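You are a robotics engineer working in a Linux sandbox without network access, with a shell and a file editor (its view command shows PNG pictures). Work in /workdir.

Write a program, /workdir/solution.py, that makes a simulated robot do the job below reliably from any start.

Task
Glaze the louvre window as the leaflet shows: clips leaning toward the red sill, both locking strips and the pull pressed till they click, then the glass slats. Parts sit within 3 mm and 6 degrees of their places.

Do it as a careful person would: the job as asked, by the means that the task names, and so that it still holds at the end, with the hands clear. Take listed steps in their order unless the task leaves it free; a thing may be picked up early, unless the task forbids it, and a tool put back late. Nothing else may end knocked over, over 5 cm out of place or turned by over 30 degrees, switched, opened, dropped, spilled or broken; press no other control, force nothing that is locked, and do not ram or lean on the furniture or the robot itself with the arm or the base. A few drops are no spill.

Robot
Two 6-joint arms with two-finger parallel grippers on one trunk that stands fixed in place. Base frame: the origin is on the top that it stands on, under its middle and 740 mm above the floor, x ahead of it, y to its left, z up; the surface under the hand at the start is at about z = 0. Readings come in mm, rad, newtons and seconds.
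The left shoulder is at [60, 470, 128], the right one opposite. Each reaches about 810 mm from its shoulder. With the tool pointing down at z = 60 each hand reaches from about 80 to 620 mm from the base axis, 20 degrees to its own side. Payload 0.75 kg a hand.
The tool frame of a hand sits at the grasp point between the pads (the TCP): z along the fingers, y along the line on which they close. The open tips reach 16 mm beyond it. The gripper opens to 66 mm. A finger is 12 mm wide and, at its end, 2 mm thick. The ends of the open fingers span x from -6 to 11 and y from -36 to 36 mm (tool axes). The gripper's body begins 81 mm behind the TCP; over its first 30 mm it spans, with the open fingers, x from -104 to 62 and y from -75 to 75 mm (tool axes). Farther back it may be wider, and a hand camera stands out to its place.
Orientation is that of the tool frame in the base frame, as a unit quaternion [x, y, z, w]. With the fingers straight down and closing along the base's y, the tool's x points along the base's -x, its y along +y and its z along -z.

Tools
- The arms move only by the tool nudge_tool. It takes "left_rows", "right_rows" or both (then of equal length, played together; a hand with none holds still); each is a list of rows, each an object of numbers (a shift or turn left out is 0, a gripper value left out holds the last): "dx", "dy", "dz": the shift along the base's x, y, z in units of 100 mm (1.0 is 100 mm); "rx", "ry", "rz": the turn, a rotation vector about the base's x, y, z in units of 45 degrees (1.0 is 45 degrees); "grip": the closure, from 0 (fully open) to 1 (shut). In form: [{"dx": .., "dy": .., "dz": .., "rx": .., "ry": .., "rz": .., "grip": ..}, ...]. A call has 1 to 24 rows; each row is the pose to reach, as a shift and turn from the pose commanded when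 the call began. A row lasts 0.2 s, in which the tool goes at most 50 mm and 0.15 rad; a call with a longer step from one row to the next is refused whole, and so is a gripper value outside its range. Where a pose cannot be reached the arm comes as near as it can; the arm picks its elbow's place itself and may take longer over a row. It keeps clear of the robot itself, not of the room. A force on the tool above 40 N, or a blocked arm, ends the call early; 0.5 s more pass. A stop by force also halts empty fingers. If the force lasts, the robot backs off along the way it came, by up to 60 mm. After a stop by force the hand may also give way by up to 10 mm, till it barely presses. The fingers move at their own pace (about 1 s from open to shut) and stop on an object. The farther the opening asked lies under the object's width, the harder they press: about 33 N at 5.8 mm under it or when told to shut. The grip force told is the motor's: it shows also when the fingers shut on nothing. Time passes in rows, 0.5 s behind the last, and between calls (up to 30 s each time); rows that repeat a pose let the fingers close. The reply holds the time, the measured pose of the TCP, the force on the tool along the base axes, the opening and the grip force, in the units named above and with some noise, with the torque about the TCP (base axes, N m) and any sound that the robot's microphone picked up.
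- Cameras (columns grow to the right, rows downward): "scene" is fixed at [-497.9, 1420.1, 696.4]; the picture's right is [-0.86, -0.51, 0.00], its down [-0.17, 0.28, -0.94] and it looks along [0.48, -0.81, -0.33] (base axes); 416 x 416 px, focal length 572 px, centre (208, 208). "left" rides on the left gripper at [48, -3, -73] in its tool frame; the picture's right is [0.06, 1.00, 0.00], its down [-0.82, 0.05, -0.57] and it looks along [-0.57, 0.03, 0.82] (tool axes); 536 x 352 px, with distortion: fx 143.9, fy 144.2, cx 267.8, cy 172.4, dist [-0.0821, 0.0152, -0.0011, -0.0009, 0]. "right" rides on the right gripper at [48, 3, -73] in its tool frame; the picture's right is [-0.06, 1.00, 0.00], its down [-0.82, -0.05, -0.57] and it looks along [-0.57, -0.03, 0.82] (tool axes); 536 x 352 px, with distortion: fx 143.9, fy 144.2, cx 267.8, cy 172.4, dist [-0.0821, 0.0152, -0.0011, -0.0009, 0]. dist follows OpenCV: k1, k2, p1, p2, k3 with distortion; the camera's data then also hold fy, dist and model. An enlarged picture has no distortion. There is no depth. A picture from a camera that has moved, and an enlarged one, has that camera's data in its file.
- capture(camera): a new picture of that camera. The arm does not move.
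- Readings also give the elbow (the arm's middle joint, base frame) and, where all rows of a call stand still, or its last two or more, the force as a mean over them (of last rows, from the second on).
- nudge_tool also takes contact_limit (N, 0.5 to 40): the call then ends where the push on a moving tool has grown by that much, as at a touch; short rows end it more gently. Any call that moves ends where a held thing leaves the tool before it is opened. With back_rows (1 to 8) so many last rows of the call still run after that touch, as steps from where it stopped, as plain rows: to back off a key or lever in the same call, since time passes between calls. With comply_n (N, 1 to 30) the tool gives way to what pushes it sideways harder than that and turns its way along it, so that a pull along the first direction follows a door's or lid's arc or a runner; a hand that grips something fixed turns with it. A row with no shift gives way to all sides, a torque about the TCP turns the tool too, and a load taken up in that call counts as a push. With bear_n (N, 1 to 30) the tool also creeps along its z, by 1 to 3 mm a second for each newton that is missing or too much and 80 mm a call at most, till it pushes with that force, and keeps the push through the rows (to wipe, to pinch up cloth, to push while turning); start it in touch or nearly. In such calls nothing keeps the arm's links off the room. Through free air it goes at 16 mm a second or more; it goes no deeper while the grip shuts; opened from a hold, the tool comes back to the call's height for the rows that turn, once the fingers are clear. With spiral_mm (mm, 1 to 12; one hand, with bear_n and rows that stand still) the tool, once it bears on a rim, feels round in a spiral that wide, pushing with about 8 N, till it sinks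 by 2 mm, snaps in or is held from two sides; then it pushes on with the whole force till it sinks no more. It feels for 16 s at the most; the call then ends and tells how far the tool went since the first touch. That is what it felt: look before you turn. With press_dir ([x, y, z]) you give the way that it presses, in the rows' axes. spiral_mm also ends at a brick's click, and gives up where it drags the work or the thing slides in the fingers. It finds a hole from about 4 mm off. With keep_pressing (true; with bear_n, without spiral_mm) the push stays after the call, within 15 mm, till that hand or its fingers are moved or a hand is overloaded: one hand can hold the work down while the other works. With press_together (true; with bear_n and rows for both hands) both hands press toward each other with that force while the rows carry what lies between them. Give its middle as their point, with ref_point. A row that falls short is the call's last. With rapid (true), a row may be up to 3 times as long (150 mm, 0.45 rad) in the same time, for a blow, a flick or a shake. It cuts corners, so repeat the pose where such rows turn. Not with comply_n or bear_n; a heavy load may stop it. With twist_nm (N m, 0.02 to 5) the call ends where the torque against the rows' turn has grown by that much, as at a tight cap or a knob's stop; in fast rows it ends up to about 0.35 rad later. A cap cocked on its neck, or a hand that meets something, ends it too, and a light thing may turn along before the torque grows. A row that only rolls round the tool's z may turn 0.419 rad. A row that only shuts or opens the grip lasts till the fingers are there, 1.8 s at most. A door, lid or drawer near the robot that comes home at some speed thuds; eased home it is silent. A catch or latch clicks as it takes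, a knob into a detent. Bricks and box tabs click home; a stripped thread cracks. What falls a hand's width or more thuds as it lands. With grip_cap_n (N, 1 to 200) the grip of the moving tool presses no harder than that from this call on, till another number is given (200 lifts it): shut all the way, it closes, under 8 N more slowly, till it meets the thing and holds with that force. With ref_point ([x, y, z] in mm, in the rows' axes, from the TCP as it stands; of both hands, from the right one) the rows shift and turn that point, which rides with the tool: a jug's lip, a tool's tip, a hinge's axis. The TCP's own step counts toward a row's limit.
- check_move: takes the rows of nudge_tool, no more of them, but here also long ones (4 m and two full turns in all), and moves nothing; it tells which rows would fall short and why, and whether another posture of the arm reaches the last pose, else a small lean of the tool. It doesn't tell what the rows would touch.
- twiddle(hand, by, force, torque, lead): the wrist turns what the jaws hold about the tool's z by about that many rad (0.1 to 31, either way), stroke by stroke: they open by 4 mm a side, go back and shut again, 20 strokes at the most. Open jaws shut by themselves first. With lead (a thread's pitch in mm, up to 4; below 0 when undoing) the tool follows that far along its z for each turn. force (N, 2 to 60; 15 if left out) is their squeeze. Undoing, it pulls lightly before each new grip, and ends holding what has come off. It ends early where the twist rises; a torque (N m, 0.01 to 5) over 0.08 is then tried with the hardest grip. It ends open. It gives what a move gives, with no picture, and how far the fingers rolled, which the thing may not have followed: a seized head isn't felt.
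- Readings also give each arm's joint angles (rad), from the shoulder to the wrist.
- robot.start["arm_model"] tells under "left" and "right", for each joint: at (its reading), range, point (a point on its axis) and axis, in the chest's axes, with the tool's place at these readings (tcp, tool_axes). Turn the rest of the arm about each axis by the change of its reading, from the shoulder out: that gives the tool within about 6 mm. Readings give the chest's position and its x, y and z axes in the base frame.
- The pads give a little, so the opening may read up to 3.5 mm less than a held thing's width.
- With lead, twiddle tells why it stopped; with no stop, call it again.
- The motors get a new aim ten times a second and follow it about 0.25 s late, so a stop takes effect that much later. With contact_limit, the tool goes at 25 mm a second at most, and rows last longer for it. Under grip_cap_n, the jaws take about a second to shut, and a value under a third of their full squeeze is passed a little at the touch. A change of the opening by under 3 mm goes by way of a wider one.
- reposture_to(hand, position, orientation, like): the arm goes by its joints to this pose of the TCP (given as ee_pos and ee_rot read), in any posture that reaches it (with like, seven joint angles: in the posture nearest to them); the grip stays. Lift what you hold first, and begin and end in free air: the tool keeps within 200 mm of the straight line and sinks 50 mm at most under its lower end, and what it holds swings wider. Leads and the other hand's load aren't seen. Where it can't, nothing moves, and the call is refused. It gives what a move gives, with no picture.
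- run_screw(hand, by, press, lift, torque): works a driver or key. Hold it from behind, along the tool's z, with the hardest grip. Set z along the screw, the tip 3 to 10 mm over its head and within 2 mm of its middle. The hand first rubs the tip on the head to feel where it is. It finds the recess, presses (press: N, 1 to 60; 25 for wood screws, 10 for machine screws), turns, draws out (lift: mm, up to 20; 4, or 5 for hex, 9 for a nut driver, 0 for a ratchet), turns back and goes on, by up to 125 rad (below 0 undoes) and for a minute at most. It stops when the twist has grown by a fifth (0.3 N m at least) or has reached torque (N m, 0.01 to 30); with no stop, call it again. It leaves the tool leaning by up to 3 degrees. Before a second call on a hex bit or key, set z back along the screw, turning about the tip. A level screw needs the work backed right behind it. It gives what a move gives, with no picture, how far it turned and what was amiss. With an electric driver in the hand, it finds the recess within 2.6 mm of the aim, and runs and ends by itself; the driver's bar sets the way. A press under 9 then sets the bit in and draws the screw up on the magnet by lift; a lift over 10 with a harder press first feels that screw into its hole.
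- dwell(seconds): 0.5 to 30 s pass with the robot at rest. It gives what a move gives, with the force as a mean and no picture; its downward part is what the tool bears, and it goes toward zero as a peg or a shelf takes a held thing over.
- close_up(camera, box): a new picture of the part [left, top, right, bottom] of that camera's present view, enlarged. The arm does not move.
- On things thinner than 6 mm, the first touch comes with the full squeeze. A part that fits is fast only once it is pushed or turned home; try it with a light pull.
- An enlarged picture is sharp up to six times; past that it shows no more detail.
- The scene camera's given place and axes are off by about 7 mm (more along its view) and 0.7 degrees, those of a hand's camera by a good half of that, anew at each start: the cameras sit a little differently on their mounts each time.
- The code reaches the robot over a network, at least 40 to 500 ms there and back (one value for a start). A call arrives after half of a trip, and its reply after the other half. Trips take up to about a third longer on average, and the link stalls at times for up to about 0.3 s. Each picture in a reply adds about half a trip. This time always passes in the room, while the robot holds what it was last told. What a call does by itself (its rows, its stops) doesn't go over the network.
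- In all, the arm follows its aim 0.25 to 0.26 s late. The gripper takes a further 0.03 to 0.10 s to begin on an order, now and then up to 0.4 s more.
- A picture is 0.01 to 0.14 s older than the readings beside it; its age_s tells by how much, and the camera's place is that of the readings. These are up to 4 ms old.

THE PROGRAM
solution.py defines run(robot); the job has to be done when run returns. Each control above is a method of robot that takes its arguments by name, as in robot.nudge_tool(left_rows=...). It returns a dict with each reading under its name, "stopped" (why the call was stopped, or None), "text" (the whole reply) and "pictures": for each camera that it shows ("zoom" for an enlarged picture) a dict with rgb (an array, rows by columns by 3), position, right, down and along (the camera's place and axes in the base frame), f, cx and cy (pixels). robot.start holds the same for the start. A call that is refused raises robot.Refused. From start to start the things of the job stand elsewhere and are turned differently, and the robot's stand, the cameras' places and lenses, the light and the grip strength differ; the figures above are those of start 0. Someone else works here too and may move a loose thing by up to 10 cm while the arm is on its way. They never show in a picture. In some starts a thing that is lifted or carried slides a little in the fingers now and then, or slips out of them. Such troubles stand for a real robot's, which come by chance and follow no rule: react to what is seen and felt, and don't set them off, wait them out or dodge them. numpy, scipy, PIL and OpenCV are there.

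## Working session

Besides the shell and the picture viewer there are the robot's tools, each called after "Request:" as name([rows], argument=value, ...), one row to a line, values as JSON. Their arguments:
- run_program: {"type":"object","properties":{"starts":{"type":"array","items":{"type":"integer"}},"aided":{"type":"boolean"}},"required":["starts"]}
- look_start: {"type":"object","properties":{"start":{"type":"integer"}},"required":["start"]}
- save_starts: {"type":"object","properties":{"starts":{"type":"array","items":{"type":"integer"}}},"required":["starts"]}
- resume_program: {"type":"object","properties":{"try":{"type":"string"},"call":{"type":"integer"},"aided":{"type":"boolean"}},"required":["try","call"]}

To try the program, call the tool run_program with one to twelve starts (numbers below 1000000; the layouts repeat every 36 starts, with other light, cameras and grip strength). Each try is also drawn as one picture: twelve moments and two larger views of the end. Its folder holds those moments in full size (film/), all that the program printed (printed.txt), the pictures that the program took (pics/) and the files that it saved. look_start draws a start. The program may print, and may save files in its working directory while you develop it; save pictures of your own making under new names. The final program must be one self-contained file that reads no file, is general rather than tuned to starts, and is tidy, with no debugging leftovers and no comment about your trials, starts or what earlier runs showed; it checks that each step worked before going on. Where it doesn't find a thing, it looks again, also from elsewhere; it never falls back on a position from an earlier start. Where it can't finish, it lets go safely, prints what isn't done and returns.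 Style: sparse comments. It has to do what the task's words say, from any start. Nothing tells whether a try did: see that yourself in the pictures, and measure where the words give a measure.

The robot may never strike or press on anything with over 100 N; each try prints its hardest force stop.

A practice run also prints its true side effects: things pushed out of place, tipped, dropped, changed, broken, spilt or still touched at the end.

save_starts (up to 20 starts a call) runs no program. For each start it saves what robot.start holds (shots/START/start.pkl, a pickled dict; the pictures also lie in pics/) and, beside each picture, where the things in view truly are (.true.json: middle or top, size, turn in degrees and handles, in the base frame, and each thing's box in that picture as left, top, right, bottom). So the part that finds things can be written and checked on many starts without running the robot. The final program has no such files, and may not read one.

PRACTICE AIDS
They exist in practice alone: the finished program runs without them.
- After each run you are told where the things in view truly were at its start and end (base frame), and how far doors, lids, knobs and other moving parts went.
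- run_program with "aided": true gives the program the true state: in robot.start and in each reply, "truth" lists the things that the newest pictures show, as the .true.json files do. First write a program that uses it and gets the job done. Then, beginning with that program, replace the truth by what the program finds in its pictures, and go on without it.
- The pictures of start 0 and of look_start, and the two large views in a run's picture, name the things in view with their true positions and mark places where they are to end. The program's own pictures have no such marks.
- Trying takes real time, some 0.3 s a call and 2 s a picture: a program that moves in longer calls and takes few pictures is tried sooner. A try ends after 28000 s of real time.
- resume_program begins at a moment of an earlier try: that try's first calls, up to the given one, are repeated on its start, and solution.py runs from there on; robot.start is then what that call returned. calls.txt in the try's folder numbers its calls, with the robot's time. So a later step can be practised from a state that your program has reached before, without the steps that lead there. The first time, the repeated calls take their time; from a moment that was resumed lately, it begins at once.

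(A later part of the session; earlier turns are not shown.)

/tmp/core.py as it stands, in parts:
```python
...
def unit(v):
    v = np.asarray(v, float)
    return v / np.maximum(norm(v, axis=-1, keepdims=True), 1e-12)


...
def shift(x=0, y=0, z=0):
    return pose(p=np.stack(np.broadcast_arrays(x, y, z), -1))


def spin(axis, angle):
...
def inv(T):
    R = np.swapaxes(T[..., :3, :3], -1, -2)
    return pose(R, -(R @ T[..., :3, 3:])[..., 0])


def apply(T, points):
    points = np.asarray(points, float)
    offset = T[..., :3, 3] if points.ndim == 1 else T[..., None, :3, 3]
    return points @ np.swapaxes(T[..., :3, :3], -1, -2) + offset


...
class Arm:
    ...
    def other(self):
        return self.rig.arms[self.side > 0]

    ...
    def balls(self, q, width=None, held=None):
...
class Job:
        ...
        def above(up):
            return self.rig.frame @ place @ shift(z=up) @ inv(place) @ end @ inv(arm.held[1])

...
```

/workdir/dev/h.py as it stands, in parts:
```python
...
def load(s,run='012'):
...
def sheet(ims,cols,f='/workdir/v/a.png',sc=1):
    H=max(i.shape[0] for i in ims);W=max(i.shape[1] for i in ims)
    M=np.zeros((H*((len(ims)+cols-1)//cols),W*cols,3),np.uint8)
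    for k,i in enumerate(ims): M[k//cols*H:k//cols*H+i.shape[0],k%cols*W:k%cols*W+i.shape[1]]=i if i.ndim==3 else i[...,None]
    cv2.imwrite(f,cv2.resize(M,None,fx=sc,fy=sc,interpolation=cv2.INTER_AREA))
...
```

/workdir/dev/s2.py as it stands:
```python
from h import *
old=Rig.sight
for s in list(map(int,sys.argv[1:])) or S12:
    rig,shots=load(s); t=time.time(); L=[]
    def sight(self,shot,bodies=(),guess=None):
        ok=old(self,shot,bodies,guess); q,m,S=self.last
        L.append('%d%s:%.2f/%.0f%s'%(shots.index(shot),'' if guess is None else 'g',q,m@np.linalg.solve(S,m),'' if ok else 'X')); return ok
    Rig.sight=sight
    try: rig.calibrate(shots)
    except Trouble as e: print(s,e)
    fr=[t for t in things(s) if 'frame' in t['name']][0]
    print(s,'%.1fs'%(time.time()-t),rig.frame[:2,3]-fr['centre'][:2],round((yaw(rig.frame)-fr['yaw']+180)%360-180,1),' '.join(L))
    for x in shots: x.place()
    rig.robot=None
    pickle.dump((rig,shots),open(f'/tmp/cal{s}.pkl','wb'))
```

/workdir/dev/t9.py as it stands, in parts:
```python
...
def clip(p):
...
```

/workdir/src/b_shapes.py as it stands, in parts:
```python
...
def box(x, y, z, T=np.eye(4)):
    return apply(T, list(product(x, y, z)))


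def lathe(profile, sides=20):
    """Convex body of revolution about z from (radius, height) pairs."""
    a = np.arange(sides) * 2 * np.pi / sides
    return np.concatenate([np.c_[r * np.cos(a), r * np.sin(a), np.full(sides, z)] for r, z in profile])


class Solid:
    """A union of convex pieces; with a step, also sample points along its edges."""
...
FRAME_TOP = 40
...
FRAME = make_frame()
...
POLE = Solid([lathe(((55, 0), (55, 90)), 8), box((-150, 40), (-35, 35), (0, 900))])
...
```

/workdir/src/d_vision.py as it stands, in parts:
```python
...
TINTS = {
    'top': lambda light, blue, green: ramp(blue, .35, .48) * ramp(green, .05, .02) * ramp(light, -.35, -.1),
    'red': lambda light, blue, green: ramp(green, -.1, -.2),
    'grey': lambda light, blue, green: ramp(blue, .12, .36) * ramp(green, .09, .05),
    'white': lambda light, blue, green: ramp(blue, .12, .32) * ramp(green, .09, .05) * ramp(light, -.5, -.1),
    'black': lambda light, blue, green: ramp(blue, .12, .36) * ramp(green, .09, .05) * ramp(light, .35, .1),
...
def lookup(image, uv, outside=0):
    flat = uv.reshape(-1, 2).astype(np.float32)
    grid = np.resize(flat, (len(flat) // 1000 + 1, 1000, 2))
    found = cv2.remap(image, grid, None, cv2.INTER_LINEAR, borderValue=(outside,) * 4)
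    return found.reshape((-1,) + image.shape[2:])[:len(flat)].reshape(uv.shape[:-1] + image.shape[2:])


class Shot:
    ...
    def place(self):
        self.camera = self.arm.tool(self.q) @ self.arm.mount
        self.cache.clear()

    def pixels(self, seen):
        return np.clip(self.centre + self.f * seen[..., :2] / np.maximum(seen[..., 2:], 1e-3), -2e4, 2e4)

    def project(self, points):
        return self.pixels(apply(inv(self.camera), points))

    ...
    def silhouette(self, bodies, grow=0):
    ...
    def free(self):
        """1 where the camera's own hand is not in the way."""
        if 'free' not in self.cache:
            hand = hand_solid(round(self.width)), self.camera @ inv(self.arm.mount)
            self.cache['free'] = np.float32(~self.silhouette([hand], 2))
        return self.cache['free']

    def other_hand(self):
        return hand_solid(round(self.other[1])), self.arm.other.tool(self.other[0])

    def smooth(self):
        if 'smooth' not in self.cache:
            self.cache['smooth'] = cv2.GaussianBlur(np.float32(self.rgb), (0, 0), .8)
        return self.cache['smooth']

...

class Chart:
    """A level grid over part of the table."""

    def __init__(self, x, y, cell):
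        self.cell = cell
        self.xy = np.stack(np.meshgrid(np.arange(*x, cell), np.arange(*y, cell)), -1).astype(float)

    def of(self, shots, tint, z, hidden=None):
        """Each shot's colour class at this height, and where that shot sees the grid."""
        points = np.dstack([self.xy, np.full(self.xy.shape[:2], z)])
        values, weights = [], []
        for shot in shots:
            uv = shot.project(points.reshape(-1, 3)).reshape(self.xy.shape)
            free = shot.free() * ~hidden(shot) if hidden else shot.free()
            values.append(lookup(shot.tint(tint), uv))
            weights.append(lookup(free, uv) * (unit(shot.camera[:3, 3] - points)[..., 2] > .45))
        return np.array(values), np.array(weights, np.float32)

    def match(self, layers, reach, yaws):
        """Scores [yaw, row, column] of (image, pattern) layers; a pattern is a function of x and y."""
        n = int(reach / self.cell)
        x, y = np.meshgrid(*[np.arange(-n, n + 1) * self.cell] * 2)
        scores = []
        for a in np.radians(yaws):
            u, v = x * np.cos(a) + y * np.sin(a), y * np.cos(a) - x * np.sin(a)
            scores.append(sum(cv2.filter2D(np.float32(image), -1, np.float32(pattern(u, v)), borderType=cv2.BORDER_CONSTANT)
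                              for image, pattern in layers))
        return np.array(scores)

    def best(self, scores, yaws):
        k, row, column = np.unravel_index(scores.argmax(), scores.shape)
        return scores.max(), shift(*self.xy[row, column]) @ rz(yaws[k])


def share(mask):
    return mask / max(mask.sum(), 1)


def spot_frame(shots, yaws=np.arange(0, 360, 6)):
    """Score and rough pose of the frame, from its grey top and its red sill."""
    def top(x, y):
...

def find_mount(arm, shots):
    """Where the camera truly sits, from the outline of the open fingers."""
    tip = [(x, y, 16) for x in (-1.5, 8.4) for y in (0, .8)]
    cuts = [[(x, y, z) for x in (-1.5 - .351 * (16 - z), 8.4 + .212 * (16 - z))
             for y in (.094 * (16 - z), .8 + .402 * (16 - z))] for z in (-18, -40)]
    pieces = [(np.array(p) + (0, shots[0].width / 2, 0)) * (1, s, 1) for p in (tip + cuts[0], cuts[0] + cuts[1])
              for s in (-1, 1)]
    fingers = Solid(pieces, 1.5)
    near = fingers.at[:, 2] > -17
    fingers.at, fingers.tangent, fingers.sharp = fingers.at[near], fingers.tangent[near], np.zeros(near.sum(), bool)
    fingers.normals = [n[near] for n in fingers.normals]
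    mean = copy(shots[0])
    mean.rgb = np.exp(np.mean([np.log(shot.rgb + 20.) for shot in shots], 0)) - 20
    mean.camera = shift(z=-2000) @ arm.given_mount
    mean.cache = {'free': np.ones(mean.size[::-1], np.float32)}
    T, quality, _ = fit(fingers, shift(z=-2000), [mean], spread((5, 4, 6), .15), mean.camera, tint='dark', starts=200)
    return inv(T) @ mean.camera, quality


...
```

View /workdir/v/a.png

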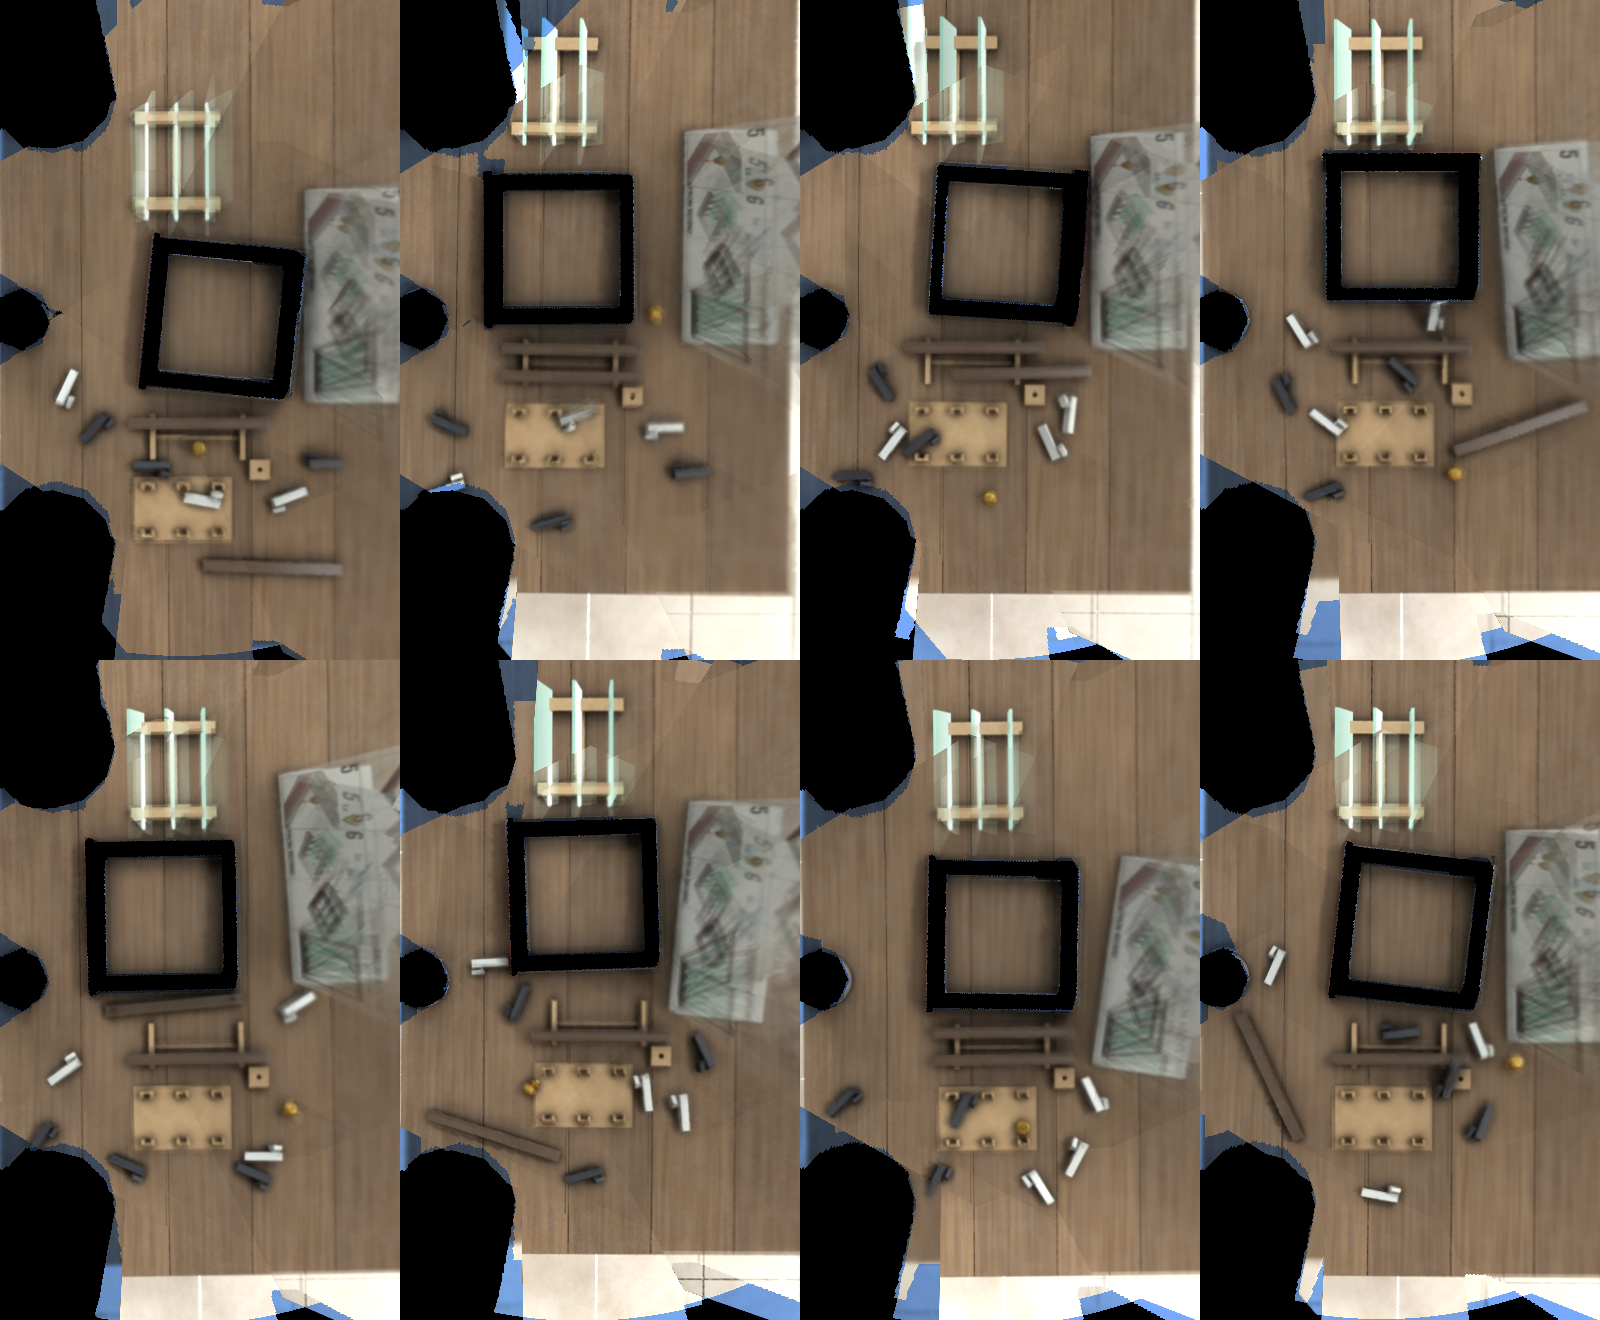

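```bash
cd /workdir; python3 - <<'E'
s=open('src/d_vision.py').read()
a=s.index("class Chart:"); b=s.index("def find_mount(")
new='''class Chart:
    """A level grid over the table, filled from shots wherever no known body is in the way."""

    def __init__(self, shots, cell, bodies=()):
        self.shots, self.cell, self.levels = shots, cell, {}
        self.xy = np.stack(np.meshgrid(np.arange(-60., 780, cell), np.arange(-700., 660, cell)), -1)
        self.masks = [shot.free() * ~shot.silhouette(bodies, 2) * ~shot.robot() for shot in shots]

    def of(self, tint, z):
        """A colour class at this height; steep views count most."""
        if z not in self.levels:
            points = np.float32(np.dstack([self.xy, np.full(self.xy.shape[:2], z)]))
            self.levels = {z: []}
            for shot, mask in zip(self.shots, self.masks):
                uv = np.float32(shot.project(points.reshape(-1, 3)).reshape(self.xy.shape))
                steep = np.float32(unit(shot.camera[:3, 3] - points)[..., 2])
                self.levels[z].append((uv, lookup(mask, uv) * steep ** 4 * (steep > .42)))
        total = sum(lookup(shot.tint(tint), uv) * weight for shot, (uv, weight) in zip(self.shots, self.levels[z]))
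        return total / (sum(weight for _, weight in self.levels[z]) + 1e-3)

    def match(self, layers, reach, yaws):
        """Best score and pose for (image, pattern) layers; a pattern is a function of x and y."""
        n = int(reach / self.cell)
        x, y = np.meshgrid(*[np.arange(-n, n + 1) * self.cell] * 2)
        results = []
        for a in np.radians(yaws):
            u, v = x * np.cos(a) + y * np.sin(a), y * np.cos(a) - x * np.sin(a)
            scores = sum(cv2.filter2D(np.float32(image), -1, np.float32(pattern(u, v)), borderType=cv2.BORDER_CONSTANT)
                         for image, pattern in layers)
            results.append((scores.max(), shift(*self.xy.reshape(-1, 2)[scores.argmax()]) @ spin(2, a)))
        return max(results, key=lambda result: result[0])

    def gap(self, solid, T):
        return plan_gap(solid, *np.moveaxis((self.xy - T[:2, 3]) @ unit(T[:2, :2].T).T, -1, 0))


def plan_gap(solid, x, y):
    """Distance from the solid, seen from above."""
    return np.min([np.maximum(abs(x - (a + A) / 2) - (A - a) / 2, abs(y - (b + B) / 2) - (B - b) / 2)
                   for (a, b, _), (A, B, _) in ((piece.min(0), piece.max(0)) for piece in solid.pieces)], 0)


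def share(mask):
    return mask / max(mask.sum(), 1)


def spot_frame(shots, yaws=np.arange(0, 360, 6)):
    """Score and rough pose of the frame, from its grey top and its red sill."""
    def top(x, y):
        edge = np.maximum(abs(x) - 134, abs(y - 6) - 129)
        return share(abs(edge) < 13) - .5 * share(abs(edge - 38) < 10) - .5 * share(abs(edge + 45) < 20)

    def sill(x, y):
        return .8 * share((abs(x) < 150) & (abs(y + 142) < 10))

    chart = Chart(shots, 6)
    return chart.match([(cv2.GaussianBlur(chart.of(tint, FRAME_TOP), (0, 0), 1), pattern)
                        for tint, pattern in (('top', top), ('red', sill))], 250, yaws)


'''
s=s[:a]+new+s[b:]
s=s.replace('''    def smooth(self):
''','''    def robot(self):
        """Where the arms, their feet and the camera's pole show."""
        if 'robot' not in self.cache:
            mask = np.uint8(self.silhouette([self.other_hand()] + STANDS, 2))
            for arm, q, last in ((self.arm, self.q, 9), (self.arm.other, self.other[0], None)):
                centres, radii = arm.balls(q)
                for centre, radius in zip(apply(inv(self.camera), centres[:last]), radii):
                    if centre[2] > radius:
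                        uv = self.pixels(centre + radius * SPHERE)
                        cv2.fillConvexPoly(mask, cv2.convexHull(np.int32(uv)), 1)
            self.cache['robot'] = mask > 0
        return self.cache['robot']

    def smooth(self):
''')
open('src/d_vision.py','w').write(s)
s=open('src/b_shapes.py').read()
s+='''BASE = Solid([lathe(((108, 0), (108, 10)), 16), lathe(((78, 10), (78, 130)), 12), box((-220, 0), (-70, 70), (0, 80))])
STANDS = [(BASE, shift(60, 470)), (BASE, shift(60, -470)), (POLE, shift())]
SPHERE = lathe(((.5, -.87), (1, 0), (.5, .87)), 8)
'''
open('src/b_shapes.py','w').write(s)
E
cd dev; OMP_NUM_THREADS=1 python3 s2.py | cut -c1-150; cat > q5.py <<'E'
from h import *
ims=[]
for s in map(int,sys.argv[1:]):
    rig,shots=pickle.load(open(f'/tmp/cal{s}.pkl','rb'))
    for sh in shots: sh.place()
    t=time.time(); ch=Chart(shots,3,[(FRAME,rig.frame)])
    core.TINTS['a']=lambda l,b,g: .5+2*b
    core.TINTS['b']=lambda l,b,g: .5+6*g
    core.TINTS['c']=lambda l,b,g: .5+l/2
    for n,z in (('a',20),('b',20),('c',20),('strip',20),('tan',10),('grey',12)):
        ims.append(np.uint8(np.clip(ch.of(n,z),0,1)*255)[::-1][:])
    print(time.time()-t)
sheet(ims,6)
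E
OMP_NUM_THREADS=1 python3 q5.py 1 15 19 29
```

```text
0 3.9s [-2.06 -0.03] 0.4 10g:0.83/1 4g:0.92/3 11g:0.75/13 9g:0.82/3 3g:0.89/1 5g:0.92/3 7g:0.87/2 1g:0.81/5 6g:0.88/0 0g:0.81/1 2g:0.69/81X 2:0.70/1 8
1 3.8s [-0.51 -1.75] -0.6 7g:0.89/1 4g:0.90/2 11g:0.90/4 5g:0.86/2 3g:0.92/2 9g:0.76/24 10g:0.84/15 1g:0.71/68X 0g:0.57/305X 0:0.62/3X 1:0.79/1 2:0.00
5 3.8s [0.09 0.45] -0.7 11g:0.92/2 3g:0.91/2 1g:0.84/1 9g:0.91/2 10g:0.87/2 6g:0.90/2 8g:0.70/55X 4g:0.81/2 7g:0.78/5 5g:0.95/8 0g:0.74/25 2:0.72/0 8:
6 3.8s [3.52 1.52] 0.1 7g:0.88/3 3g:0.92/2 8g:0.85/2 4g:0.90/2 6g:0.87/4 11g:0.85/3 10g:0.86/5 9g:0.82/14 5g:0.78/30 0:0.81/2 1:0.84/2 2:0.79/1
8 4.1s [-1.44 -2.38] 0.1 9g:0.81/0 11g:0.80/2 4g:0.90/1 1g:0.73/1 3g:0.93/1 7g:0.91/1 5g:0.92/1 10g:0.75/5 0g:0.72/148X 6g:0.91/1 0:0.74/1 2:0.64/0 8:
15 4.0s [-8.    3.62] 1.2 4g:0.87/2 3g:0.88/1 9g:0.87/1 11g:0.83/2 7g:0.88/1 5g:0.92/4 1g:0.90/1 10g:0.78/3 0g:0.75/91X 6g:0.89/2 8g:0.74/24 0:0.86/0 
18 4.6s [-6.19 -0.32] 0.3 9g:0.82/0 1g:0.75/3 11g:0.84/4 4g:0.94/1 7g:0.95/1 3g:0.86/1 5g:0.93/1 10g:0.89/2 0g:0.64/109X 6g:0.82/5 2g:0.32/912X 8g:0.7
19 4.0s [ 2.96 -1.63] -0.3 7g:0.85/1 4g:0.90/7 3g:0.90/1 11g:0.91/2 5g:0.86/6 9g:0.91/5 10g:0.98/12 1g:0.91/2 8g:0.78/5 6g:0.83/6 0:0.89/0 2:0.79/1
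21 4.8s [2.41 0.82] -0.3 4g:0.93/1 3g:0.94/1 10g:0.92/2 9g:0.94/2 7g:0.90/2 11g:0.93/10 5g:0.95/3 1g:0.94/2 6g:0.91/1 8g:0.87/2 0:0.95/2 2:0.97/1
27 4.3s [6.51 1.78] 1.0 4g:0.92/1 3g:0.95/4 7g:0.89/1 5g:0.95/7 10g:0.89/3 9g:0.94/2 11g:0.91/5 1g:0.93/1 6g:0.91/2 8g:0.88/1 0g:0.72/112X 0:0.94/1 2:
29 4.0s [3.44 1.94] -0.6 3g:0.96/0 7g:0.89/1 4g:0.92/4 5g:0.96/9 10g:0.84/10 11g:0.92/1 1g:0.93/1 9g:0.91/3 8g:0.91/3 6g:0.94/3 0:0.89/1 2:0.93/0
34 4.1s [-2.8   3.01] 0.3 4g:0.93/2 3g:0.94/1 7g:0.89/3 11g:0.95/4 5g:0.92/3 10g:0.89/3 9g:0.93/2 1g:0.88/2 6g:0.88/1 0:0.86/1 2:0.75/0 8:0.80/2
0.7147715091705322
0.6761996746063232
0.6204879283905029
0.6208360195159912
```

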